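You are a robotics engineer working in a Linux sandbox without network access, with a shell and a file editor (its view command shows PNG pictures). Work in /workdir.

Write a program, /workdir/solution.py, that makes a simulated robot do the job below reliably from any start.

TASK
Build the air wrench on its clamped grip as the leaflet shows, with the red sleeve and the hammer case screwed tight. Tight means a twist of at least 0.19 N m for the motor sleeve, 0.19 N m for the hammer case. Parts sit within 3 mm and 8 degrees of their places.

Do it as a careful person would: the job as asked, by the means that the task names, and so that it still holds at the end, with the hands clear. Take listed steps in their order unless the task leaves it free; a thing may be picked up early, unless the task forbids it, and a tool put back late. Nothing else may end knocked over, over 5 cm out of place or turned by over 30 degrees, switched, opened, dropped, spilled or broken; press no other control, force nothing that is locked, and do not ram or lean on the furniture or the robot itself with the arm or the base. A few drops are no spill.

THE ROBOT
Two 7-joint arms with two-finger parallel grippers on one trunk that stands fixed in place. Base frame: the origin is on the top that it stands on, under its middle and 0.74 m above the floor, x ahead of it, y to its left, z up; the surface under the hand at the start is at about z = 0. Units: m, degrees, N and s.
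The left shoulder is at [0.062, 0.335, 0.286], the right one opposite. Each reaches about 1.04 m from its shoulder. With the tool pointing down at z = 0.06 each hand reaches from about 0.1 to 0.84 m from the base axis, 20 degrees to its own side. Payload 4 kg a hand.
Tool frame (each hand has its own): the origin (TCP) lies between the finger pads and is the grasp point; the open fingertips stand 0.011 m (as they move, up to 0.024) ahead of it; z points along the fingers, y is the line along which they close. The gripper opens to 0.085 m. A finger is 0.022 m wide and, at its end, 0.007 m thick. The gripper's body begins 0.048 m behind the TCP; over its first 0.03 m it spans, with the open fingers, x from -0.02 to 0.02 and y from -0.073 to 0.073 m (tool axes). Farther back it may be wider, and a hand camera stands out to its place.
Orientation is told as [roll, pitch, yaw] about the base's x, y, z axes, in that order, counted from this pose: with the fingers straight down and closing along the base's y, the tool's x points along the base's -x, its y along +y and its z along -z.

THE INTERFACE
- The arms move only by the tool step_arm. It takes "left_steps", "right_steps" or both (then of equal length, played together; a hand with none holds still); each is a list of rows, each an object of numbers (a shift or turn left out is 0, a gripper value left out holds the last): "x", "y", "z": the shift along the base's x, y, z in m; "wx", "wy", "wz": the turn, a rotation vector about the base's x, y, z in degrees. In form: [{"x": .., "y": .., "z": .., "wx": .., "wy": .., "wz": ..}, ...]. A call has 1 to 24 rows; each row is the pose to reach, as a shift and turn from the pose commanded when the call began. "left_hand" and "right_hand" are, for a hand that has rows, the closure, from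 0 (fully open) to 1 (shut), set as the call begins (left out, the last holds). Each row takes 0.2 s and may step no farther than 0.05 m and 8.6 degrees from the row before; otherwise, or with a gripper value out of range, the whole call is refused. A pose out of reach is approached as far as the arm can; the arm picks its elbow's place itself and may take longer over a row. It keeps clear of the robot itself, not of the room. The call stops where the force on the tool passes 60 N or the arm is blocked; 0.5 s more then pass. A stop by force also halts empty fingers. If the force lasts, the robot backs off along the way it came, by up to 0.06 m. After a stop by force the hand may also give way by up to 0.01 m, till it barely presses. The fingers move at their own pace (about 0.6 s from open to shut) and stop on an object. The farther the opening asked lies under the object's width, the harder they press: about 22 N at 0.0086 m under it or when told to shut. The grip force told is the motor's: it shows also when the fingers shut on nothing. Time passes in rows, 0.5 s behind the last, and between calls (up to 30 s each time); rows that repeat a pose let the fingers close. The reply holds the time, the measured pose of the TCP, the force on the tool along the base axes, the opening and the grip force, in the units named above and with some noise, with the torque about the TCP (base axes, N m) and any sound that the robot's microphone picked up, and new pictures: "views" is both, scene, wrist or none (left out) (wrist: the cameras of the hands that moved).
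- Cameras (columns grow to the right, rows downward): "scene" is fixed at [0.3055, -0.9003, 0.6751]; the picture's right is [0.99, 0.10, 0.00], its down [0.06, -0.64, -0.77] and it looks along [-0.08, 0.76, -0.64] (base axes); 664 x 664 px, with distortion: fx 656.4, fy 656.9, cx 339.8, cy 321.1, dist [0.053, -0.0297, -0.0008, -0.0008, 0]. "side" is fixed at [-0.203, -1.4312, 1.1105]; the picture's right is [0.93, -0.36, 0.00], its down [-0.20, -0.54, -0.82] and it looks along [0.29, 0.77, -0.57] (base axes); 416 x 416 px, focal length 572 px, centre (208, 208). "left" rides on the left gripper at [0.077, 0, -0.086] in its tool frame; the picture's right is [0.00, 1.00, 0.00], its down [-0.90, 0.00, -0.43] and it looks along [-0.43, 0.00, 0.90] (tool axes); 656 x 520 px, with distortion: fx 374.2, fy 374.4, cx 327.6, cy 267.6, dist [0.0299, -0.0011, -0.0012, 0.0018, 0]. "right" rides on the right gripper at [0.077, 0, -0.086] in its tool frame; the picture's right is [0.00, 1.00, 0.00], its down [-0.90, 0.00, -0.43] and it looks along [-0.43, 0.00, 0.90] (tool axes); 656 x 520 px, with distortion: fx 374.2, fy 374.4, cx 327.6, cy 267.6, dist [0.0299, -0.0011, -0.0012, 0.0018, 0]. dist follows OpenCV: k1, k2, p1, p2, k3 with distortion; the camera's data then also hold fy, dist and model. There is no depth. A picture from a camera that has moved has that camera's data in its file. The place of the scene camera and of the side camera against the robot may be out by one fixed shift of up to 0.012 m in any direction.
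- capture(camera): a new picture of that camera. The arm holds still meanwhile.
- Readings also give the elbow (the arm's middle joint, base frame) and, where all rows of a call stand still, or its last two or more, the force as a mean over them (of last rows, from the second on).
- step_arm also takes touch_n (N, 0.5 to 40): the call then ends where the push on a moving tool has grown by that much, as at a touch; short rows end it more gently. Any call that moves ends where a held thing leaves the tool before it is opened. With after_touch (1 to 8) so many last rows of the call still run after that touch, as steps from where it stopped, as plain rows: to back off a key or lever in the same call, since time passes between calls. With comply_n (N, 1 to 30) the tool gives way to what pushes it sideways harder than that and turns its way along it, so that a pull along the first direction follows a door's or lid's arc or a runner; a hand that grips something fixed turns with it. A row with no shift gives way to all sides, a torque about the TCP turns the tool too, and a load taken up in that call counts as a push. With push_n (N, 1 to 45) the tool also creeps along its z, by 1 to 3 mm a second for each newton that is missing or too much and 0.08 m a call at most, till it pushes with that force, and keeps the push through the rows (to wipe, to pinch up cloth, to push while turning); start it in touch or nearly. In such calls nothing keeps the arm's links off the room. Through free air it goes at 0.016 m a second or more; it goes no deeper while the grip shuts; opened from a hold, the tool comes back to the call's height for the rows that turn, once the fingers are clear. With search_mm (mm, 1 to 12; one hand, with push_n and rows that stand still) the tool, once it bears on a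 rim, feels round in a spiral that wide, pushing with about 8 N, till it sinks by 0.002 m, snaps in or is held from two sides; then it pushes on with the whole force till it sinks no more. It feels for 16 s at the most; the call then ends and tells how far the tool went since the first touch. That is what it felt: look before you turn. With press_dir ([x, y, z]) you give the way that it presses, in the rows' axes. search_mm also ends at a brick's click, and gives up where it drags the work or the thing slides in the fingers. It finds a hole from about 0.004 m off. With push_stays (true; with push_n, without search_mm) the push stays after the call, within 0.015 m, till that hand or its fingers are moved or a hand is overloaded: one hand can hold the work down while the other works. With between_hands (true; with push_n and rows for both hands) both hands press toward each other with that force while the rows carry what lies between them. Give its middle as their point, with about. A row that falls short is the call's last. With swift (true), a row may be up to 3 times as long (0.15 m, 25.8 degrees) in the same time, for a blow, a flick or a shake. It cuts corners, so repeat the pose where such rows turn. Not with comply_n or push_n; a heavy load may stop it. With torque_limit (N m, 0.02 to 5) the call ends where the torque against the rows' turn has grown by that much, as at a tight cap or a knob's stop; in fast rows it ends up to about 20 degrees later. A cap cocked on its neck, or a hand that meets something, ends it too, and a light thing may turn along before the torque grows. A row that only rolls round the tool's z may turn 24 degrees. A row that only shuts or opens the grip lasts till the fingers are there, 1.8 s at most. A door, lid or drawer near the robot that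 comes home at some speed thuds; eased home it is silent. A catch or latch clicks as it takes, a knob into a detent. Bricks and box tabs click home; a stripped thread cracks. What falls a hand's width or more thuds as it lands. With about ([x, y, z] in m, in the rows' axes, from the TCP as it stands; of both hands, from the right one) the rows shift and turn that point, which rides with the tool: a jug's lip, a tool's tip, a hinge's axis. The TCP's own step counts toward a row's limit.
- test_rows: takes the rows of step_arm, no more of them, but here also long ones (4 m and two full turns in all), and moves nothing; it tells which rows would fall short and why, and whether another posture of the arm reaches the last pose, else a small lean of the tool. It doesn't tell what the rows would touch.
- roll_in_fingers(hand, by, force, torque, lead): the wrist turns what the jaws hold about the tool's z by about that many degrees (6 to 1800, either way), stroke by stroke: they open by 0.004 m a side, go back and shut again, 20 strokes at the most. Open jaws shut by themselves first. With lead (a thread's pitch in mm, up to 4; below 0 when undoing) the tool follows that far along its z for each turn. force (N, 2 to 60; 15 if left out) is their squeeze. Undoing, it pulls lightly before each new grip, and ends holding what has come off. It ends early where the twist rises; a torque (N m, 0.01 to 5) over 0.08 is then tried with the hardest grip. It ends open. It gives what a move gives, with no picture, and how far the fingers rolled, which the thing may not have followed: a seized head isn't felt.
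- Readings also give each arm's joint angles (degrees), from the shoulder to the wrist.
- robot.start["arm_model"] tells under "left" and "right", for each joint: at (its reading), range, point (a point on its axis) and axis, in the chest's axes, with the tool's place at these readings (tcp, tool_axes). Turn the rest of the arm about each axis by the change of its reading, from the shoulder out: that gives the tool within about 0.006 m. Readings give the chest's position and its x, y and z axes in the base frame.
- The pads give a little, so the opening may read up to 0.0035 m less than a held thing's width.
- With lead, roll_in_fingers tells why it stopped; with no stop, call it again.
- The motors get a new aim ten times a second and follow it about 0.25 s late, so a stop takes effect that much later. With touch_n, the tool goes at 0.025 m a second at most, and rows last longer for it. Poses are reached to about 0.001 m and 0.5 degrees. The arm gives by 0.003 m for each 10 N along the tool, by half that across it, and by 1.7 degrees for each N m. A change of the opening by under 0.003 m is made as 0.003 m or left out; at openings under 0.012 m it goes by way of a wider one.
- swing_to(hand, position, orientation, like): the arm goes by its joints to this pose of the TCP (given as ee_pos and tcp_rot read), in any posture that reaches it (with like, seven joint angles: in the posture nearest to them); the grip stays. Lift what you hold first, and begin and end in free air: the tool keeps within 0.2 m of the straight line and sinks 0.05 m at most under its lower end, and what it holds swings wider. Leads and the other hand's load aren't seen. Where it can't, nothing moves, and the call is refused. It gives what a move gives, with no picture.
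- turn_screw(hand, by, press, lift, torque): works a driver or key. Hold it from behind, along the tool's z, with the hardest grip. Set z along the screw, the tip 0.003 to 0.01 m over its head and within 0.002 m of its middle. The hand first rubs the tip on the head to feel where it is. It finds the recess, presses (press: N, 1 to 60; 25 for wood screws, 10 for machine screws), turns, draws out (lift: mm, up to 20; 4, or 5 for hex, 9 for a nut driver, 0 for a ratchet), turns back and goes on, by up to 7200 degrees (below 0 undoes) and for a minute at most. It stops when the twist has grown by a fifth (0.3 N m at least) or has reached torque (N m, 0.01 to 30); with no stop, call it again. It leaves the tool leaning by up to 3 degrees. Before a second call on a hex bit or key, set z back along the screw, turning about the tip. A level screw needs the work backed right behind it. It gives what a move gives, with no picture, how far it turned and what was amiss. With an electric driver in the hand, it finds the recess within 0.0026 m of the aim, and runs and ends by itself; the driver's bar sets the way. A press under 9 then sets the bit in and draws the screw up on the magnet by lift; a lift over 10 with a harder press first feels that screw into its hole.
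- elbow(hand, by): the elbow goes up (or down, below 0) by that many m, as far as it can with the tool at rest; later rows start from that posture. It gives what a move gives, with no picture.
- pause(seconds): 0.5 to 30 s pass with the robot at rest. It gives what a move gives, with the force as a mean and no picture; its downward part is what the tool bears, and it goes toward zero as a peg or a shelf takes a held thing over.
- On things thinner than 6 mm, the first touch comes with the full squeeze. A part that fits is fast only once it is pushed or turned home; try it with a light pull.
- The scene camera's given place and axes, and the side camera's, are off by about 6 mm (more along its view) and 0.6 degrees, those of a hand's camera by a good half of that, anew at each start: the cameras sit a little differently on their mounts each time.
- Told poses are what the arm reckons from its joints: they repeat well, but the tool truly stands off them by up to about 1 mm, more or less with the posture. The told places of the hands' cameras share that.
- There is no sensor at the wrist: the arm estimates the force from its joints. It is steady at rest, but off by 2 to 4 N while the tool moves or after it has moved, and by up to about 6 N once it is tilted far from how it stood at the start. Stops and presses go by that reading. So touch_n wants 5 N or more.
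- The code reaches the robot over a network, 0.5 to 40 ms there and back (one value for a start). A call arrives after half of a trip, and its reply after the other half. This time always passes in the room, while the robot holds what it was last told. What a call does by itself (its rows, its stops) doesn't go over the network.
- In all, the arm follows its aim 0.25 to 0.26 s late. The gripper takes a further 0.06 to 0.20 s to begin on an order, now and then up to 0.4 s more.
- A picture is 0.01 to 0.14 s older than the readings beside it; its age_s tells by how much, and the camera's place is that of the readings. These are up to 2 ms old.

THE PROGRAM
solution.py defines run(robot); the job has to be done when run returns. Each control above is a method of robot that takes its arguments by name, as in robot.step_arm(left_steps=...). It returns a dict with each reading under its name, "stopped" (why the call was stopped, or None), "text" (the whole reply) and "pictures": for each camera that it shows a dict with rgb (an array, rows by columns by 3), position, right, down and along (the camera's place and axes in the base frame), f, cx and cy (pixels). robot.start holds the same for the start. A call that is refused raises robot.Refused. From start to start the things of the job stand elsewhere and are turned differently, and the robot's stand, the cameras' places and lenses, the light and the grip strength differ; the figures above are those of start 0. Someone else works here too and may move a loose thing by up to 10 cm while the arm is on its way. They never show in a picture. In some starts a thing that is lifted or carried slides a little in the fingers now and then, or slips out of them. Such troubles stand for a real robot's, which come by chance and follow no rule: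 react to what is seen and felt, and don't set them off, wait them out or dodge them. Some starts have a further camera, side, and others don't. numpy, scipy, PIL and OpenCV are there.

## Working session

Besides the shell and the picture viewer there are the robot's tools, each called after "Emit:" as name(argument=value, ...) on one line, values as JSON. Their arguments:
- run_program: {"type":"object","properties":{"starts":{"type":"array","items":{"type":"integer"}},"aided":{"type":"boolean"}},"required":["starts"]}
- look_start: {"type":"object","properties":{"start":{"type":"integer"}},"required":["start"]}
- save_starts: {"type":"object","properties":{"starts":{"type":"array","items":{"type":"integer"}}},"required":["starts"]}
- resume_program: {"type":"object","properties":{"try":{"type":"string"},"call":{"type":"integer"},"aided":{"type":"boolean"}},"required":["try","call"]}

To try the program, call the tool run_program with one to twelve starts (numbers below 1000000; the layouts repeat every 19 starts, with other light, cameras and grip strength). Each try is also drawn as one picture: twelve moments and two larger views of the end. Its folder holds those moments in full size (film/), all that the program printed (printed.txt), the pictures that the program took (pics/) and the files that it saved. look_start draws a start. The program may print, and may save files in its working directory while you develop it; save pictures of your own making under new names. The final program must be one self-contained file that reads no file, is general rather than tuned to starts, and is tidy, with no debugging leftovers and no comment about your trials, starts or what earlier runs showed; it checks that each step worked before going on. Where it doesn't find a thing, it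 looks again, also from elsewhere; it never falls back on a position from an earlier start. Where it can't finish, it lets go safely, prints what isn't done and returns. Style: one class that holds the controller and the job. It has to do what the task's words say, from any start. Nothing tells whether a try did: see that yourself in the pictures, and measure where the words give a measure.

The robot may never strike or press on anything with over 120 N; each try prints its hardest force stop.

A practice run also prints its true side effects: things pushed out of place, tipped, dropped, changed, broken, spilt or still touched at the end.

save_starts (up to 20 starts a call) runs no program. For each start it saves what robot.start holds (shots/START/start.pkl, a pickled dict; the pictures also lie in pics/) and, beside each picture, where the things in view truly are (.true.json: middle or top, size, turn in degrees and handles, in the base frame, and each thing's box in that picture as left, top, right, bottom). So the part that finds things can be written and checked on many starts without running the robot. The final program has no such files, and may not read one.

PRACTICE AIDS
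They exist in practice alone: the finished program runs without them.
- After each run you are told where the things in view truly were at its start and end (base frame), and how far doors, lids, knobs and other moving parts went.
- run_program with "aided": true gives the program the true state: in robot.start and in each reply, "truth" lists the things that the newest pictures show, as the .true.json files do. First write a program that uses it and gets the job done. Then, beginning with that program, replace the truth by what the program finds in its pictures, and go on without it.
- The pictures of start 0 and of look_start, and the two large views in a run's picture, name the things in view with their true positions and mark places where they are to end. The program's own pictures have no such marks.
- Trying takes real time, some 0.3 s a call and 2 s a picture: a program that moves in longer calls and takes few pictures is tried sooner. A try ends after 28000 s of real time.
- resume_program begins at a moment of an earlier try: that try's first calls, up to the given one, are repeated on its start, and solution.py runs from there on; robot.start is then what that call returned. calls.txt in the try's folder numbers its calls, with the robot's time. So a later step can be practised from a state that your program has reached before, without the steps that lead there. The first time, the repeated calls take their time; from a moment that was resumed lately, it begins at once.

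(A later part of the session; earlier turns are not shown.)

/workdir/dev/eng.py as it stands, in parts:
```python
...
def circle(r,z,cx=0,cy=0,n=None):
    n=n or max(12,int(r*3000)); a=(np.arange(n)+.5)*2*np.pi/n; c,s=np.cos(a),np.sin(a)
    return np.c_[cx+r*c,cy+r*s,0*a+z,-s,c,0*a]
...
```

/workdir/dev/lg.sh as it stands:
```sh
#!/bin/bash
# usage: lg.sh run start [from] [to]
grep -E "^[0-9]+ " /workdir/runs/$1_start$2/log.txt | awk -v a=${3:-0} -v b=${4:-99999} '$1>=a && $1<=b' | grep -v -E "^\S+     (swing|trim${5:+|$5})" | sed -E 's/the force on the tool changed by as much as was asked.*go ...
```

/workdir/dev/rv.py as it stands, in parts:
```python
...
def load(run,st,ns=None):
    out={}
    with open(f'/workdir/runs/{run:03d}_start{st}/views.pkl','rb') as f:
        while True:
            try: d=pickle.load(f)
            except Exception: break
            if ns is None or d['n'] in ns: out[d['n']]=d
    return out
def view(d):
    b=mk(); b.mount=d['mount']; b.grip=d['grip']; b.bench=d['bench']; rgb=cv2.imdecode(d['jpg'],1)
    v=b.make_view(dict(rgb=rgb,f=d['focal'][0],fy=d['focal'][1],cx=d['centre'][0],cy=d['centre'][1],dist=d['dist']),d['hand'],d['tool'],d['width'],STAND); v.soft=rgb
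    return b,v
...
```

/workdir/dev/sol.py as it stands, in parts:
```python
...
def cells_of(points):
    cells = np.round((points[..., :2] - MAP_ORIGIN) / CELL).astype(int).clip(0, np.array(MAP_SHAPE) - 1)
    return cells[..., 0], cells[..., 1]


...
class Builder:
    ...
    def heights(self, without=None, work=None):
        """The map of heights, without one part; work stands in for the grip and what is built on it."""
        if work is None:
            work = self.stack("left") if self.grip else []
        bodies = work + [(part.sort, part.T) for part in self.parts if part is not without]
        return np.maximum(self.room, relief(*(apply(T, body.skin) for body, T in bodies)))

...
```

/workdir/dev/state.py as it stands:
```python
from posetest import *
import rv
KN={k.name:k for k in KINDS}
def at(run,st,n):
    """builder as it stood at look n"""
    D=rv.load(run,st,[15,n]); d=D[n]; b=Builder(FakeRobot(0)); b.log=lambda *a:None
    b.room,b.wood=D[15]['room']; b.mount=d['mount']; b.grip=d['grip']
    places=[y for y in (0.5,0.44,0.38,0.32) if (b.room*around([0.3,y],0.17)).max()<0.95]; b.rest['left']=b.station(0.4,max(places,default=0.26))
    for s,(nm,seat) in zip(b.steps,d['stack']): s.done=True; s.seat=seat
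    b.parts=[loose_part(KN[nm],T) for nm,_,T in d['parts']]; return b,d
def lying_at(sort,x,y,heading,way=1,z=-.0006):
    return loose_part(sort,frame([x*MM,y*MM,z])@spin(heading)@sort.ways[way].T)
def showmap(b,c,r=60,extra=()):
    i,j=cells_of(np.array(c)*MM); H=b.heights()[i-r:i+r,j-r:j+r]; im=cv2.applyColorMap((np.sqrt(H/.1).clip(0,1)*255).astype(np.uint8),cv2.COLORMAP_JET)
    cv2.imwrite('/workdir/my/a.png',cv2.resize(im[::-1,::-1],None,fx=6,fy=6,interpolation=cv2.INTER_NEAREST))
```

```bash
cd /workdir; for s in 1005 1028; do grep -B6 "STOP left" runs/018_start$s/log.txt | grep -v "trim" | cut -c1-250 | tail -7; grep -A4 "STOP left" runs/018_start$s/log.txt | grep -i "reach\|meet\|block" | cut -c1-250; echo; done; dev/lg.sh 018 900001 130 290 look | cut -c1-200; dev/lg.sh 018 1005 560 640 look | grep PICK
```

```text
--
1583     look 156
1583   seen anvil 0.43 [-1.3 -0.2 0.0] [-5.1 -3.1 -1.2]
1586   at [0.1 -0.2 -0.1] False False
1588   shut 20.00 [0.0 0.3 -0.0] [0.0 -2.1 -0.3]
1595     swing left 43.60 4.30 [62.6 34.1 4.5 90.9 -30.0 45.1 74.8] 106.55
1595 STOP left stopped (left hand): the held thing left the tool; the commanded pose is now the measured  [41.9 -178.5 -104.7] [261.1 -207.7 168.5] 

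2348     swing left 149.90 8.30 [67.5 2.4 -4.8 126.5 0.2 50.9 77.6] 4.80
2348     look 225
2348 SEEK ['vane'] [140.0 590.0 0.0]
2372     swing left 181.50 24.20 [-33.9 1.1 10.5 131.9 19.8 48.8 -103.9] 10.50
2372     look 226
2380     swing left 133.30 7.70 [-54.3 12.5 -1.6 117.1 12.5 60.6 29.4] 4.55
2380 STOP left  [-4.1 -14.3 3.6] [185.9 589.1 196.8]  -0.5199, 0.3135]

130 PICK bearing 0.00 [430.8 48.3 4.4] right 28.00 [350.0 0.0] 0.94 41.00 None
139   seen bearing 0.38 [-0.7 -0.4] 
141   at [-0.2 -0.3 -0.5] False False
142   shut 27.90 [0.0 0.4 0.6] [-0.9 1.0 -0.4]
152   sight 0.69 [-0.2 0.1] 
152   held 0.37 1
157   in True 36.86 want 36.50 [0.2 0.4] [-0.9 0.0 -0.5]
162   check 0.39 1.00 else 0.28 4.00 colour True
162 PICK bronze plate 0.00 [166.4 370.0 5.4] left 52.00 [130.0 -30.0] 8.74 65.00 [440.0 460.0 5.4]
170   seen bronze plate 0.55 [-0.5 -0.2] [0.0 0.0 -0.3]
170   wider bronze plate 0.55 [-0.5 -0.2] [0.0 0.0 -0.2]
174   at [-0.5 -0.3 -2.7] True False
176   shut 51.70 [-0.5 0.3 0.2] [2.6 -0.2 9.5]
183   held 0.55 1
188   down True [-0.0 -0.0 0.2] [-0.1 -0.5 0.5]
190 PICK bronze plate 0.00 [440.0 460.0 5.4] left 52.00 [180.0 0.0] 0.61 65.00 None
195   seen bronze plate 0.56 [1.0 -0.2] [0.0 0.0 -0.1]
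195   wider bronze plate 0.56 [1.0 -0.2] [0.0 0.0 -0.1]
198   at [-0.3 -0.0 -0.1] False False
199   shut 52.10 [0.1 0.2 0.1] [-1.9 -0.8 -0.8]
206   sight 0.80 [0.1 -0.0] 
206   held 0.38 1
211   in True 103.46 want 40.50 [-0.2 -0.8] [-0.9 -0.2 -1.3]
219   search 58.48 it sank and bears again, or is held from two sides and): it sank and bears again, or is held from two sides; the commanded pose is now the measured one
224   sight 0.80 [0.1 0.3] 
224   watch 8.98 0.17
224   DETOUR
227   UNCLEAR right [323.0 -520.0 464.0] [155.1 -31.4 244.0] 0.28
237   DETOUR
250   sight 0.73 [0.7 -0.2 0.9] 
250   held 0.11 2
250   SLID 0.43 [-0.4 -0.1 -0.8] [-0.2 -37.4 -0.7]
250 MISHAP the bronze plate sits awry in the fingers
260   held 0.39 1
264   down True [0.7 0.7 4.0] [-2.1 0.3 -0.9]
267 PICK bronze plate 0.00 [560.0 460.0 5.4] left 52.00 [180.0 0.0] 0.59 65.00 None
274   seen bronze plate 0.42 [-0.4 0.6] [0.0 0.0 0.3]
274   wider bronze plate 0.53 [-0.4 0.6] [0.0 0.0 -6.3]
276   at [0.0 -0.5 0.2] False False
278   shut 52.10 [-0.2 -0.5 0.2] [-0.8 -0.3 -0.9]
288   sight 0.81 [0.4 0.1] 
288   held 0.52 1
568 PICK vane 0.00 [295.5 281.4 22.4] right 3.00 [0.0 0.0 -4.5] 2.37 16.00 None
606 PICK vane 0.00 [290.0 315.9 22.4] right 3.00 [0.0 0.0 -4.5] 9.53 16.00 None
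625 PICK vane 0.00 [290.0 315.9 22.4] right 3.00 [180.0 0.0 -4.5] 11.40 16.00 None
```

```bash
cd /workdir/dev; cat > t.py <<'E'
from state import *
ims=[]
for st in (1028,1000,1005,1007):
    b,d=at(18,st,15); H=b.heights(); im=cv2.applyColorMap((np.sqrt(H).clip(0,1)*255).astype(np.uint8),cv2.COLORMAP_JET)
    for x,y in np.mgrid[0.14:0.7:0.17,-0.6:0.61:0.17].reshape(2,-1).T:
        i,j=cells_of(np.array([x,y])); cv2.circle(im,(int(j),int(i)),3,(255,255,255),-1)
    ims.append(im[::-1,::-1])
cv2.imwrite('/workdir/my/a.png',np.vstack([np.hstack(ims[:2]),np.hstack(ims[2:])]))
E
python3 t.py; grep -A22 "2380 STOP" ../runs/018_start1028/log.txt | cut -c1-200 | head -5; python3 - <<'E'
from rv import *
D=load(18,1028,[226]); cv2.imwrite('/workdir/my/b.png',view(D[226])[1].soft[...,::-1])
E
```

```text
2380 STOP left  [-4.1 -14.3 3.6] [185.9 589.1 196.8]  -0.5199, 0.3135]
right_tcp_rot: [-0.1, 0.1, -179.8]
right_ft_force: [0.8, 0.3, -0.3]
right_wrist_torque: [-0.04, 0.08, -0.01]
right_gripper_width: 0.0389
```

View /workdir/my/a.png

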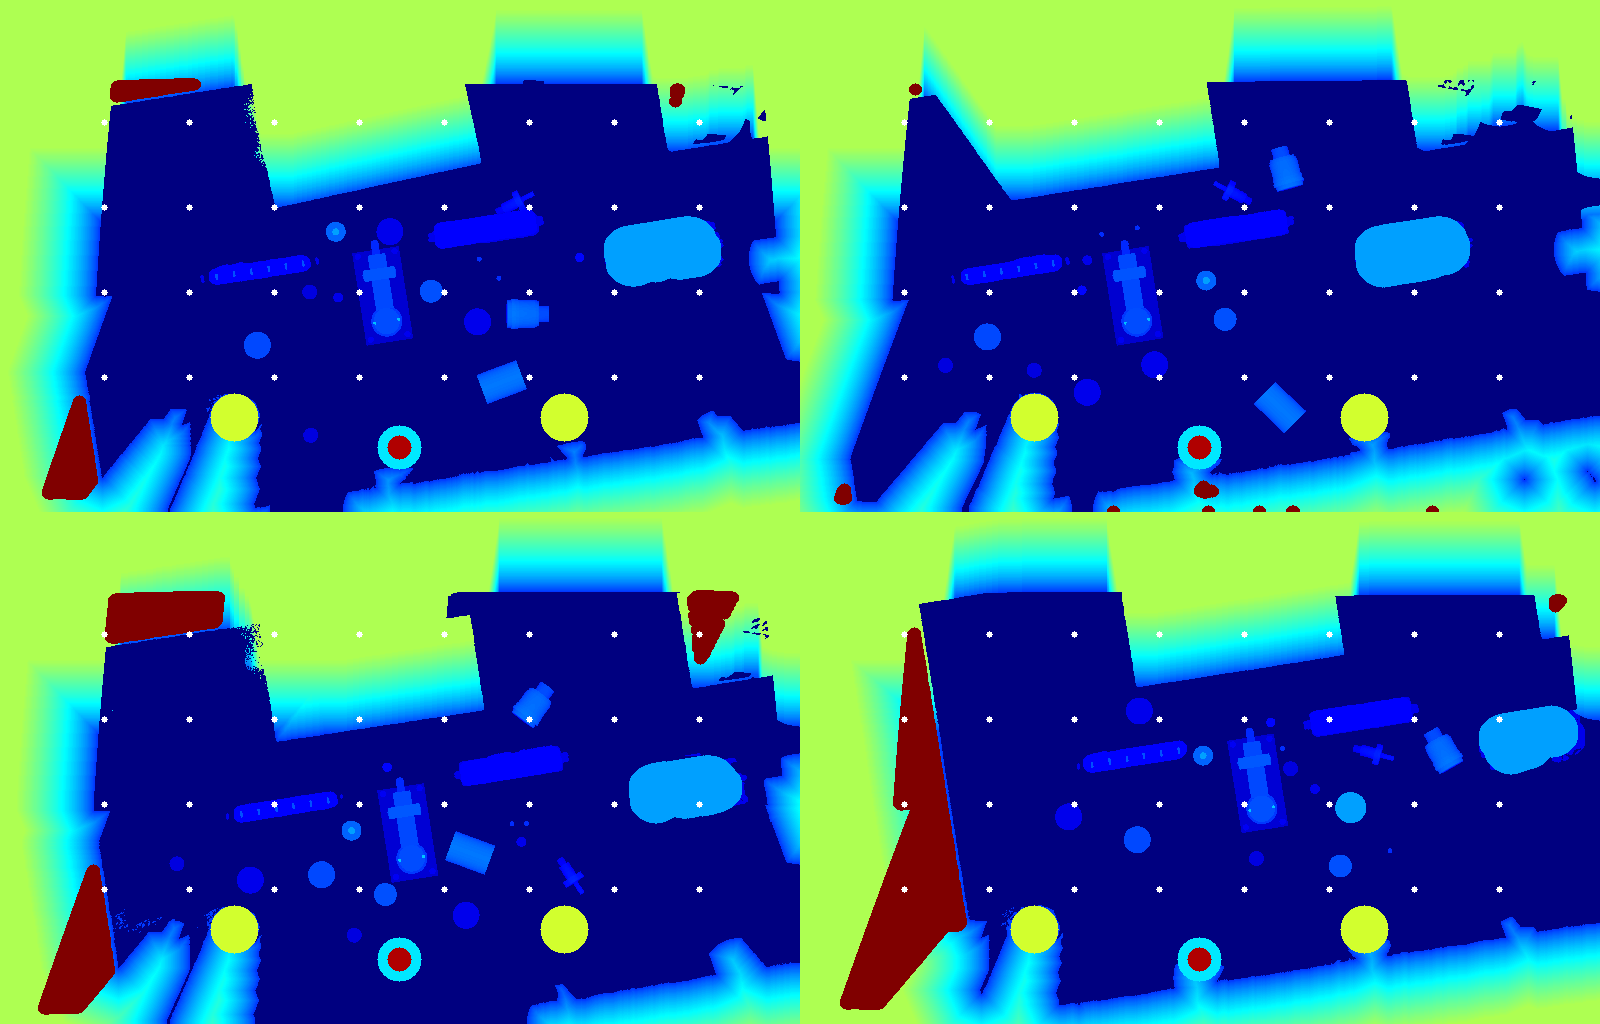

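```bash
cd /workdir; wc -l src/*.py solution.py; cat src/00_base.py src/10_shapes.py
```

```text
   175 src/00_base.py
    97 src/10_shapes.py
   136 src/12_kinds.py
    64 src/14_maps.py
    34 src/16_steps.py
   255 src/20_class.py
   196 src/30_vision.py
   250 src/32_find.py
   232 src/40_plan.py
   611 src/50_job.py
  2050 solution.py
  4100 total
"""Builds the air wrench on its clamped grip, part by part, as the leaflet shows.

The hand cameras are calibrated on the grip, every part is found and measured by
fitting its edges, and each step is looked at before the next one begins.
Shapes are written in millimetres; everything else is in m, degrees and N.
"""
import math
from itertools import product
from types import SimpleNamespace

import cv2
import numpy as np
from numpy.linalg import inv, norm
from scipy.spatial.transform import Rotation

MM = 0.001
X, Y, Z = np.eye(3)
DOWN = np.diag([-1.0, 1.0, -1.0])
HANDS = ("left", "right")
TIGHT = 0.3  # N m; the job asks for 0.19
RACK = 0.0165  # the height of the wooden racks


def record(**fields):
    """Named fields; a record is equal only to itself."""
    return SimpleNamespace(identity=object(), **fields)


def other_than(hand):
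    return HANDS[hand == "left"]


# ---------------------------------------------------------------- geometry

def unit(v):
    return v / (norm(v, axis=-1, keepdims=True) + 1e-12)


def turn(axis, degrees):
    return Rotation.from_rotvec(np.multiply.outer(np.radians(degrees), axis)).as_matrix()


def rotvec(R):
    return Rotation.from_matrix(R).as_rotvec(degrees=True)


def frame(p=(0, 0, 0), R=np.eye(3)):
    T = np.zeros(np.broadcast_shapes(np.shape(p)[:-1], np.shape(R)[:-2]) + (4, 4))
    T[..., :3, :3], T[..., :3, 3], T[..., 3, 3] = R, p, 1
    return T


def spin(degrees):
    return frame(R=turn(Z, degrees))


def shifted(T, by):
    return frame(T[..., :3, 3] + by, T[..., :3, :3])


def turned(T, R, about):
    """The pose turned by R about a point."""
    return frame(about, R) @ frame(-np.asarray(about)) @ T


def apply(T, points):
    origin = T[:3, 3] if T.ndim == 2 else T[:, None, :3, 3]
    return np.asarray(points, float) @ np.swapaxes(T[..., :3, :3], -1, -2) + origin


def wrap(degrees, period=360):
    return (degrees + period / 2) % period - period / 2


def bearing_of(v):
    return math.degrees(math.atan2(v[1], v[0]))


def corners(low, high):
    return np.array([[x, y, z] for x in (low[0], high[0]) for y in (low[1], high[1])
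                     for z in (low[2], high[2])], float)


def box_skin(low, high, step):
    """Points all over the outside of a box."""
    ticks = [np.linspace(a, b, math.ceil((b - a) / step) + 1) for a, b in zip(low, high)]
    points = np.stack(np.meshgrid(*ticks), -1).reshape(-1, 3)
    return points[((points == low) | (points == high)).any(1)] * MM


def ring(radius, z, x=0, y=0, oval=(1, 1)):
    """Edge samples (point, tangent) of a level circle or oval."""
    rx, ry = radius * np.array(oval)
    count = int(np.clip(rx * 2.6, 14, 60))
    a = (np.arange(count) + 0.5) * 2 * np.pi / count
    c, s = np.cos(a), np.sin(a)
    return np.c_[(x + rx * c) * MM, (y + ry * s) * MM, 0 * a + z * MM, -s, c, 0 * a]


def line(a, b, count=None):
    """Edge samples (point, tangent) of a straight edge."""
    a, b = np.array(a, float), np.array(b, float)
    count = count or int(np.clip(norm(b - a) / 2, 3, 24))
    along = (np.arange(count) + 0.5) / count
    return np.c_[(a + np.outer(along, b - a)) * MM, np.tile(unit(b - a), (count, 1))]


def tube(outer, bottom, top, inner=0, x=0, y=0):
    return outer, bottom, top, inner, x, y


def flanks(body, eye):
    """The two straight outlines of a tube as seen from a point."""
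    radius, bottom, top, _, x, y = body
    to_eye = eye[:2] / MM - [x, y]
    half = math.acos(min(1.0, radius / (norm(to_eye) + 1e-9)))
    feet = [(x + radius * math.cos(a), y + radius * math.sin(a))
            for a in math.atan2(to_eye[1], to_eye[0]) + np.array([-half, half])]
    return np.vstack([line((*foot, bottom), (*foot, top)) for foot in feet])


def hidden(tubes, points, eye):
    """Which points lie behind one of the tubes."""
    if not len(tubes):
        return np.zeros(len(points), bool)
    outer, bottom, top, inner, x, y = np.array(tubes, float).T * MM
    skin = 0.3 * MM
    ray = eye - points
    rise = np.where(abs(ray[:, 2:]) < 1e-9, 1e-9, ray[:, 2:])
    a, b = (bottom + skin - points[:, 2:]) / rise, (top - skin - points[:, 2:]) / rise
    enter, leave = np.maximum(np.minimum(a, b), 0), np.minimum(np.maximum(a, b), 1)
    px, py = points[:, :1] - x, points[:, 1:2] - y

    def radius(t):
        return np.hypot(px + t * ray[:, :1], py + t * ray[:, 1:2])

    flat = (ray[:, :2] ** 2).sum(1, keepdims=True) + 1e-12
    nearest = np.clip(-(px * ray[:, :1] + py * ray[:, 1:2]) / flat, enter, leave)
    in_wall = (inner == 0) | (np.maximum(radius(enter), radius(leave)) > inner + skin)
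    return ((enter < leave) & (radius(nearest) < outer - skin) & in_wall).any(1)


def inside(tubes, points):
    """Which points lie within the outer wall of one of the tubes."""
    x, y, z = np.moveaxis(points / MM, -1, 0)
    return np.any([(np.hypot(x - a, y - b) < outer) & (z > bottom) & (z < top)
                   for outer, bottom, top, _, a, b in tubes], 0)


def sample(image, uv, mode=cv2.INTER_LINEAR):
    uv = np.asarray(uv, np.float32)
    return cv2.remap(image, uv[..., 0], uv[..., 1], mode)


def pixel_shifts(span):
    steps = np.arange(-span, span + 1)
    return np.stack(np.meshgrid(steps, steps), -1).reshape(-1, 1, 2)


def robust_step(J, residual, weight, state, scale):
    """One reweighted least-squares step; the parameters have unit priors about -state."""
    step = np.zeros(J.shape[1])
    for _ in range(5):
        w = weight / (1 + ((residual - J @ step) / scale) ** 2)
        step = np.linalg.solve(J.T @ (J * w[:, None]) + np.eye(len(step)),
                               J.T @ (w * residual) - state)
    return step


def twisted(T, twist):
    """The pose moved by a shift and a turn about its own origin, both in base axes."""
    return frame(T[:3, 3] + twist[:3],
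                 Rotation.from_rotvec(twist[3:6], degrees=True).as_matrix() @ T[:3, :3])


# ------------------------------------------------------------------ shapes

def shape(tubes, edges, sides=None, **facts):
    """A body for the cameras: tubes that hide, fixed edges, and tubes with straight outlines."""
    return record(tubes=tubes, edges=np.vstack(edges),
                  sides=tubes if sides is None else sides, **facts)


def skin(tubes):
    """Points all over the outside of some tubes."""
    points = []
    for outer, bottom, top, _, x, y in tubes:
        rings = [(outer, z) for z in np.linspace(bottom, top, int((top - bottom) / 1.4) + 2)]
        rings += [(r, z) for r in np.arange(0.3, outer, 1.4) for z in (bottom, top)]
        for r, z in rings:
            a = np.linspace(0, 2 * np.pi, int(4.5 * r) + 4)
            points.append(np.c_[x + r * np.cos(a), y + r * np.sin(a), 0 * a + z])
    return np.vstack(points) * MM


def fingertip(width):
    """How far the fingertips stand ahead of the TCP at this opening."""
    return 0.0109 + 0.94 * (math.sqrt(0.05715 ** 2 - (width / 2 - 0.0049) ** 2) - 0.043)


def finger_hulls(width):
    """Convex pieces of the gripper that its own camera sees, in the tool frame."""
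    tip, gap = fingertip(width), width / 2
    hulls = [corners((-0.02, -0.042, -0.08), (0.02, 0.042, -0.048))]
    for side in ([1, 1, 1], [1, -1, 1]):
        link = np.vstack([corners((-0.015, gap + 0.005, tip - 0.052), (0.015, gap + 0.032, tip - 0.042)),
                          corners((-0.02, 0.005, -0.09), (0.02, 0.072, -0.07))])
        hulls += [corners((-0.011, gap, tip - 0.038), (0.011, gap + 0.0075, tip)) * side,
                  corners((-0.011, gap, tip - 0.045), (0.011, gap + 0.0135, tip - 0.007)) * side,
                  link * side]
    return hulls


def finger_skin(opening, width):
    """Points on both fingers while they close from an opening to a width, in the tool frame."""
    gap, tip = opening / 2 / MM, fingertip(width) / MM
    finger = np.vstack([box_skin((-11, gap - 2, tip - 14), (11, gap + 7.5, tip), 4),
                        box_skin((-11, gap + 4, tip - 40), (11, gap + 13.5, tip - 7), 6),
                        box_skin((-15, gap + 5, tip - 55), (15, gap + 32, tip - 39), 8),
                        box_skin((-20, gap - 2, tip - 54), (20, gap + 14, tip - 42), 8)])
    return np.vstack([finger, finger * [1, -1, 1]])


def hand_skin():
    """Points on the palm, the cameras and the wrist, in the tool frame."""
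    a = np.radians(np.arange(0, 360, 20))
    rings = [np.c_[r * np.cos(a), r * np.sin(a), 0 * a - back] * MM
             for r, backs in ((38, range(103, 170, 15)), (48, range(170, 360, 20))) for back in backs]
    return np.vstack(rings + [box_skin(low, high, 14) for low, high in (
        ((-20, -42, -103), (20, 42, -48)), ((-20, -72, -90), (20, 72, -62)), ((40, -15, -116), (97, 15, -80)),
        ((35, -45, -170), (82, 45, -137)), ((-56, -18, -122), (-33, 18, -83)))])


def grip_shape():
    """The clamped grip: x along the handle, z from the bench."""
    tubes = [tube(29.9, 0, 32), tube(25.3, 0, 36), tube(25.3, 36, 40.5, 15.4)]
    tubes += [tube(2, 40, 100, 0, 0, y) for y in (-24, 24)]
    tubes += [tube(17, 0, 33, 0, x) for x in range(42, 120, 12)]
    tubes += [tube(10, 0, 38, 0, 96, y) for y in (-23, -8, 8, 23)]
    edges = [ring(29.9, 32.1), ring(25.33, 40.5), ring(15.38, 40.5), line((-40, -35, 6), (-40, 35, 6))]
    for side in (-1, 1):
        edges += [ring(5.2, 8, -32, 37 * side), ring(5.2, 8, 136, 37 * side), ring(6.1, 39.6, 96, 23 * side),
                  line((-35, 45.8 * side, 6), (125, 45.8 * side, 6))]
    tops = [np.mgrid[x0:x1:1.4, y0:y1:1.4, z:z + 1].reshape(3, -1).T * MM for x0, x1, y0, y1, z in (
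        (-41, 145, -46, 47, 6), (25, 135, -17, 18, 38), (85, 107, -31, 32, 44))]
    bolts = [tube(5.2, 6, 12, 0, x, y) for x in (-32, 136) for y in (-37, 37)]
    inlet = [tube(7, 12, 27, 0, x) for x in range(135, 158, 7)]
    return shape(tubes, edges, [tube(1.94, 42, 93, 0, 0, y) for y in (-24, 24)],
                 skin=np.vstack([skin(tubes + bolts + inlet), *tops]))


def pad_shape(side):
    """The light side face of an open finger pad, with spots that are light and dark, in the tool frame."""
    edges = [line((11, y * side, -24), (11, y * side, 7)) for y in (44.35, 49.45)]
    edges += [line((11, 44.8 * side, z), (11, 49 * side, z), 12) for z in (-25.86, 8.4)]

    def spots(ys, top, end):
        sides = [line((11, y * side, -24), (11, y * side, top)) for y in ys]
        return np.vstack(sides + [line((11, 45 * side, end), (11, 49 * side, end), 8)])[:, :3]

    return shape([], edges, light=spots((45, 48.8), 6, -25.2), dark=spots((43.7, 50.2), -2, -26.6))


GRIP, PADS, HAND_SKIN = grip_shape(), (pad_shape(-1), pad_shape(1)), hand_skin()

# The robot's own stand as balls (x, y, z, radius): the trunk with its foot, and the two arms' bases.
STAND = np.array([[0, 0, z, 0.045 if z < 0.09 else 0.025] for z in np.arange(0.02, 0.9, 0.03)]
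                 + [[0.06, y, z, 0.047] for y in (-0.33, 0.33) for z in np.arange(0.02, 0.3, 0.03)])


# ------------------------------------------------------------------- parts
```

```bash
cd /workdir; cat src/12_kinds.py src/14_maps.py src/16_steps.py
```

```text
def notches(z):
    edges = []
    for side in (-1, 1):
        edges += [line((22.3 * side, y, z), (25.3 * side, y, z), 5) for y in (-2.35, 2.35)]
        edges.append(line((21.6 * side, -1.8, z), (21.6 * side, 1.8, z), 5))
    return edges


def slots(z):
    pair = np.vstack([line((9, y, z), (18, y, z), 6) for y in (-2.2, 2.2)])
    return [np.c_[pair[:, :3] @ R.T, pair[:, 3:] @ R.T] for R in turn(Z, np.arange(0, 360, 60))]


def lugs(z):
    """The outline of the anvil's hub with its two round lugs."""
    hub, lug = ring(12.7, z), ring(6.8, z, 13.6)
    lug = lug[lug[:, 0] > 0.0126]
    return [hub[abs(hub[:, 0]) < 0.0102], lug, lug * [-1, 1, 1, -1, 1, 1]]


def block(x, y, bottom, top):
    """The twelve edges of a box, given by its least and greatest x and y."""
    edges = [line((a, b, bottom), (a, b, top)) for a in x for b in y]
    for z in (bottom, top):
        edges += [line((x[0], b, z), (x[1], b, z), 6) for b in y]
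        edges += [line((a, y[0], z), (a, y[1], z), 4) for a in x]
    return edges


def standing(material, level, outer, inner=0, tilt=0):
    """A way to stand, and the coloured ring (its level and radii) that gives it away from above."""
    return record(material=material, tilt=tilt, R=turn(Y, tilt), level=level * MM, ring=(outer, inner))


def lying(material, tilt=90, roll=90):
    """A way to lie or lean, by the angle of the part's axis from the vertical."""
    return record(material=material, tilt=tilt, R=turn(Y, tilt) @ turn(Z, roll), level=None, ring=None)


def hold(width, level, depth, azimuths=range(0, 360, 10), sides=(0, -8, 8), endwise=False):
    """A place to grip a part: its width and level there, and how far the fingertips pass that.

    It lists the grasps by azimuth, by pitch (the tool's angle to the part's axis) and by the shift along the pads.
    """
    pitches = (90,) if endwise else (0, 15, 30, 35, 40, 45, 50, 55, 65, 75, 90, 105, 120, 130, 135, 145, 165, 180)
    grasps = np.array(list(product(azimuths, {wrap(side * pitch) for pitch in pitches for side in (1, -1)}, sides)))
    return record(width=width * MM, centre=Z * level * MM, depth=depth * MM, grasps=grasps,
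                  R=turn(Z, grasps[:, 0]) @ turn(X if endwise else Y, grasps[:, 1]) @ DOWN)


def kind(name, tubes, edges, ways, holds, sides=slice(None), period=0, usual=1, reversible=False, rolls=True):
    """A sort of part. Its frame has z along its axis, from the end that goes in first.

    ways are the ways in which it rests, the usual ones first. It is built in by the first of its holds.
    period is the turn after which it looks the same (0: any).
    """
    points, height = skin(tubes), max(t[2] for t in tubes) * MM
    material = " ".join(way.material for way in ways)
    leanings = [lying(material, tilt, roll) for tilt in range(13, 90 if reversible else 180, 13)
                for roll in (90, 0)[:2 - rolls] if all(abs(tilt - way.tilt) > 8 for way in ways)]
    for way in ways + leanings:
        way.T = frame(R=way.R) @ frame(-Z * height / 2)
        way.T = shifted(way.T, -Z * apply(way.T, points)[:, 2].min())
        way.level = way.level or apply(way.T, Z * height / 2)[2] + 0.002
    return shape(tubes, edges, tubes[sides], name=name, ways=ways, usual=ways[:usual], leanings=leanings, holds=holds,
                 period=period, reversible=reversible, rolls=rolls, skin=points, height=height,
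                 radius=norm(points[:, :2], axis=1).max())


def plate(name, material, pocket_up):
    flat, hollow = (0, 12) if pocket_up else (12, 0)
    tubes = [tube(25.9, *sorted((flat, 6)), 6.5), tube(25.9, *sorted((6, hollow)), 14.4)]
    edges = [ring(25.8, 11.9), ring(25.8, 0.1), ring(7.25, flat), ring(15.3, hollow), ring(6.4, 6)]
    ways = [standing(material, 12, 25, 16), standing(material, 12, 25, 16, 180), lying(material)]
    return kind(name, tubes, edges + notches(12) + notches(0), ways, [hold(52, 7, 4.5)], period=180)


STEEL = "grey wall"  # it may mirror the wall
BEARING = kind(
    "bearing", [tube(13.9, 0, 10, 6.2)],
    [ring(r, z) for z in (0, 10) for r in (11.78, 8.16)] + [ring(r, z) for z in (0.5, 9.5) for r in (13.75, 6.5)],
    [standing("red wall brown", 10, 12, 8), lying(STEEL)], [hold(28, 8, 3), hold(28, 5, 3)], reversible=True)
BRONZE, ALLOY = plate("bronze plate", "brass wood", False), plate("alloy plate", STEEL, True)
ROTOR = kind(
    "rotor", [tube(5.9, 0, 12.5), tube(18.9, 12.5, 52.3), tube(5.9, 52.3, 82)],
    [ring(18.9, 12.8), ring(18.9, 52.3), ring(4.7, 82.3), ring(5, 0)] + slots(52.3) + slots(12.5),
    [standing(STEEL, 52, 18), lying(STEEL)], [hold(12, 66, 8), hold(38, 38, 9)], period=60)
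CYLINDER = kind(
    "cylinder", [tube(25.9, 0, 40, 20.5)],
    [ring(25.85, z) for z in (0.1, 39.9)] + [ring(1, z, oval=(20.3, 22)) for z in (0, 40)] + notches(40) + notches(0),
    [standing(STEEL, 40, 26, 21), lying(STEEL)], [hold(52, 25, 8)], period=180, reversible=True)
VANE = kind(
    "vane", [tube(1.5, 0, 40, 0, x) for x in (-4, -2, 0, 2, 4)], block((-5.5, 5.5), (-1.5, 1.5), 0, 40),
    [standing("brown red", 40, 3), lying("brown red"), lying("brown red", roll=0)],
    [hold(3, 34, 5, (0, 180), (-4.5, 4.5)), hold(11, 31, 5, (90, 270)), hold(40, 20, 3, (90, 270), endwise=True)],
    sides=slice(0), period=180, reversible=True, rolls=False)
SLEEVE = kind(
    "sleeve", [tube(30, 0, 82, 27)], [ring(r, z) for z in (0, 82) for r in (29.95, 27.4)],
    [lying("red"), standing("red", 82, 30, 26), standing("red", 82, 30, 26, 180)],
    [hold(60, 60, 9), hold(60, 41, 7)], usual=2, reversible=True)
CAGE = kind(
    "cage", [tube(21.95, 0, 22, 6), tube(21.95, 22, 43.6, 9.45)],
    [ring(21.9, 43.5), ring(21.9, 0.3), ring(9.45, 43.6), ring(5.9, 22), ring(6.5, 0)]
    + [ring(4.42, 43.6, x) for x in (-15.55, 15.55)],
    [standing(STEEL, 44, 21, 10), standing(STEEL, 44, 21, 8, 180), lying(STEEL)],
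    [hold(44, 28, 8), hold(44, 18, 8)], period=180)
PIN = kind(
    "pin", [tube(3.9, 0, 29.3)], [ring(3.25, 29.3), ring(3.9, 0.6)], [standing(STEEL, 29, 3.2), lying(STEEL)],
    [hold(8, 23, 5), hold(8, 27, 2.5), hold(29.5, 14.6, 3, endwise=True)], reversible=True)
BUSH = kind(
    "bush", [tube(8.8, 0, 12, 4.5)], [ring(r, z) for z in (0.2, 11.8) for r in (8.72, 4.6)],
    [standing("brass wood", 12, 8.5, 4.5), lying("brass wood")],
    [hold(18, 9, 3.5), hold(12, 6, 7, endwise=True)], reversible=True)
SPRING = kind(
    "spring", [tube(8.3, 0, 18, 6.5)], [ring(r, z) for z in (0.5, 18) for r in (8.3, 6.5)],
    [standing(STEEL, 17, 8, 5.5), lying(STEEL)], [hold(16.6, 14, 4), hold(18, 9, 7, endwise=True)], reversible=True)
ANVIL = kind(
    "anvil", [tube(3.9, 0, 27.3), tube(10, 37, 66.4), tube(6.8, 27.3, 37, 0, 13.6), tube(6.8, 27.3, 37, 0, -13.6),
              tube(12.7, 27.3, 37), tube(6.3, 66.4, 81.4)],
    [ring(3.3, 1), ring(10, 37), ring(10, 66.4)] + lugs(27.3) + lugs(37) + block((-6.1, 6.1), (-6.1, 6.1), 66.4, 81.4),
    [lying(STEEL, 96.4), standing(STEEL, 37, 12, 0, 180)],
    [hold(20, 55, 5), hold(7.8, 13, 6), hold(12.7, 76, 5, range(0, 360, 90))],
    sides=slice(4), period=180)
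CASE = kind(
    "case",
    [tube(26.1, 0, 7.9, 24), tube(29.8, 7.9, 13, 24), tube(27.45, 20, 53, 24), tube(15.6, 63.9, 81.3, 10.5),
     tube(28.6, 13, 20, 24), tube(26, 53, 57.5, 10.5), tube(24.1, 57.5, 60.7, 10.5), tube(15.6, 60.7, 64, 10.5)],
    [ring(24.15, 0), ring(29.8, 7.9), ring(24.1, 60.7), ring(15.6, 63.9), ring(15.55, 80), ring(13, 81.3),
     ring(10.55, 80.5)],
    [lying(STEEL, 94.2), standing(STEEL, 62, 26), standing(STEEL, 78, 27, 22, 180)],
    [hold(54.7, 46, 9), hold(55, 32, 7)], sides=slice(4), usual=2)
KINDS = (SLEEVE, BRONZE, CASE, ROTOR, CYLINDER, CAGE, ALLOY, ANVIL, BEARING, BUSH, VANE, SPRING, PIN)

# Materials by their colour against the bench: log(red / green), log(blue / green).
MATERIALS = {"bench": (0.0, 0.0), "grey": (0.19, 0.14), "blue": (0.02, 0.3), "brass": (0.42, -0.52),
             "wood": (0.42, -0.25), "brown": (0.66, -0.22), "red": (0.7, 0.02), "wall": (0.42, 0.15)}


# -------------------------------------------------------------------- maps

CELL = 2 * MM
MAP_ORIGIN = np.array([-0.128, -0.8])
MAP_SHAPE = (512, 800)


def cells_of(points):
    cells = np.round((points[..., :2] - MAP_ORIGIN) / CELL).astype(int).clip(0, np.array(MAP_SHAPE) - 1)
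    return cells[..., 0], cells[..., 1]


def relief(*clouds):
    """A map with the height of the highest point in each cell."""
    heights = np.zeros(MAP_SHAPE, np.float32)
    for points in clouds:
        np.maximum.at(heights, cells_of(points), points[:, 2])
    return heights


def grown(layer, by):
    size = 2 * round(by / CELL) + 1
    layer = layer.astype(np.uint8) if layer.dtype == bool else layer
    return cv2.dilate(layer, cv2.getStructuringElement(cv2.MORPH_ELLIPSE, (size, size)))


def opened(mask, radius):
    """The mask without what is too narrow for a disc of this radius."""
    return grown(1 - grown(mask == 0, radius), radius)


def loose_part(sort, T, **facts):
    """A part at rest. laid_out: the robot put it there; sure: its ends, though they look alike, are told apart."""
    return record(**{"sort": sort, "T": T, "failures": [], "laid_out": False, "sure": False, **facts})


def end_for_end(sort, T):
    return T @ frame(Z * sort.height, turn(Y, 180))


def middle_of(part):
    return apply(part.T, Z * part.sort.height / 2)


def upright(part):
    return abs(part.T[2, 2]) > 0.995


def points_of(part):
    return apply(part.T, part.sort.skin)


def overlap(part, other):
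    """Whether two parts would take up the same piece of the bench."""
    a, b = (set(zip(*cells_of(points_of(p)[::3]))) for p in (part, other))
    return len(a & b) > 0.2 * min(len(a), len(b))


def around(point, radius):
    """The cells of the map that lie this near to a point."""
    row, column = (int(index) for index in cells_of(np.asarray(point)))
    return cv2.circle(np.zeros(MAP_SHAPE, np.uint8), (column, row), round(radius / CELL), 1, -1)


# ------------------------------------------------------------- the leaflet

def step(sort, z, entry, host, yaw=0, at=(0, 0), free=None, across=90, outside=0, pitches=(0,), lead=0, rides=False):
    """One part's seat in the grip's frame, and the way in.

    From the level entry on it may touch something; at the level free it is let go to slide home, or screwed.
    host is the earlier step that it is lined up with; if it rides on that, it turns with it.
    across bounds the angle between the jaws' travel and the handle, outside keeps the tool off the axis,
    and lead is the pitch of its thread.
    """
    return record(sort=sort, seat=frame(np.array([*at, z]) * MM, turn(Z, yaw)), entry=entry * MM, host=host,
                  free=(free or z) * MM, bears=bool(lead or not free), across=across, outside=outside * MM,
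                  pitches=pitches, lead=lead, rides=rides, done=False)


def leaflet():
    bearing = step(BEARING, 36.5, 40.5, None, across=20)
    bronze = step(BRONZE, 40.5, 101, None, 90, across=20)
    rotor = step(ROTOR, 40.3, 52.5, bronze)
    cylinder = step(CYLINDER, 52.5, 101, rotor, 90, across=50)
    vanes = [step(VANE, 52.5, 92.5, rotor, yaw, 14.4 * turn(Z, yaw)[:2, 0], free=74, outside=18, rides=True)
             for yaw in range(0, 360, 60)]
    alloy = step(ALLOY, 92.5, 122.5, rotor, 90, across=50)
    upper = step(BEARING, 98.5, 122.5, alloy, free=100.5)
    sleeve = step(SLEEVE, 32.5, 105, alloy, free=37, lead=1.5)
    cage = step(CAGE, 108.5, 122.5, upper, 90)
    pins = [step(PIN, 123, 152.5, cage, at=(0, y), free=136, rides=True) for y in (-15.55, 15.55)]
    bush = step(BUSH, 122.5, 152.5, cage, free=148)
    spring = step(SPRING, 134.5, 152.5, cage, free=143.5)
    anvil = step(ANVIL, 125.5, 153, cage, 90, pitches=(40, 45, 50, 55))
    case = step(CASE, 106.5, 207, cage, free=111.5, lead=1.5)
    return [bearing, bronze, rotor, cylinder, *vanes, alloy, upper, sleeve, cage, *pins, bush, spring, anvil, case]
```

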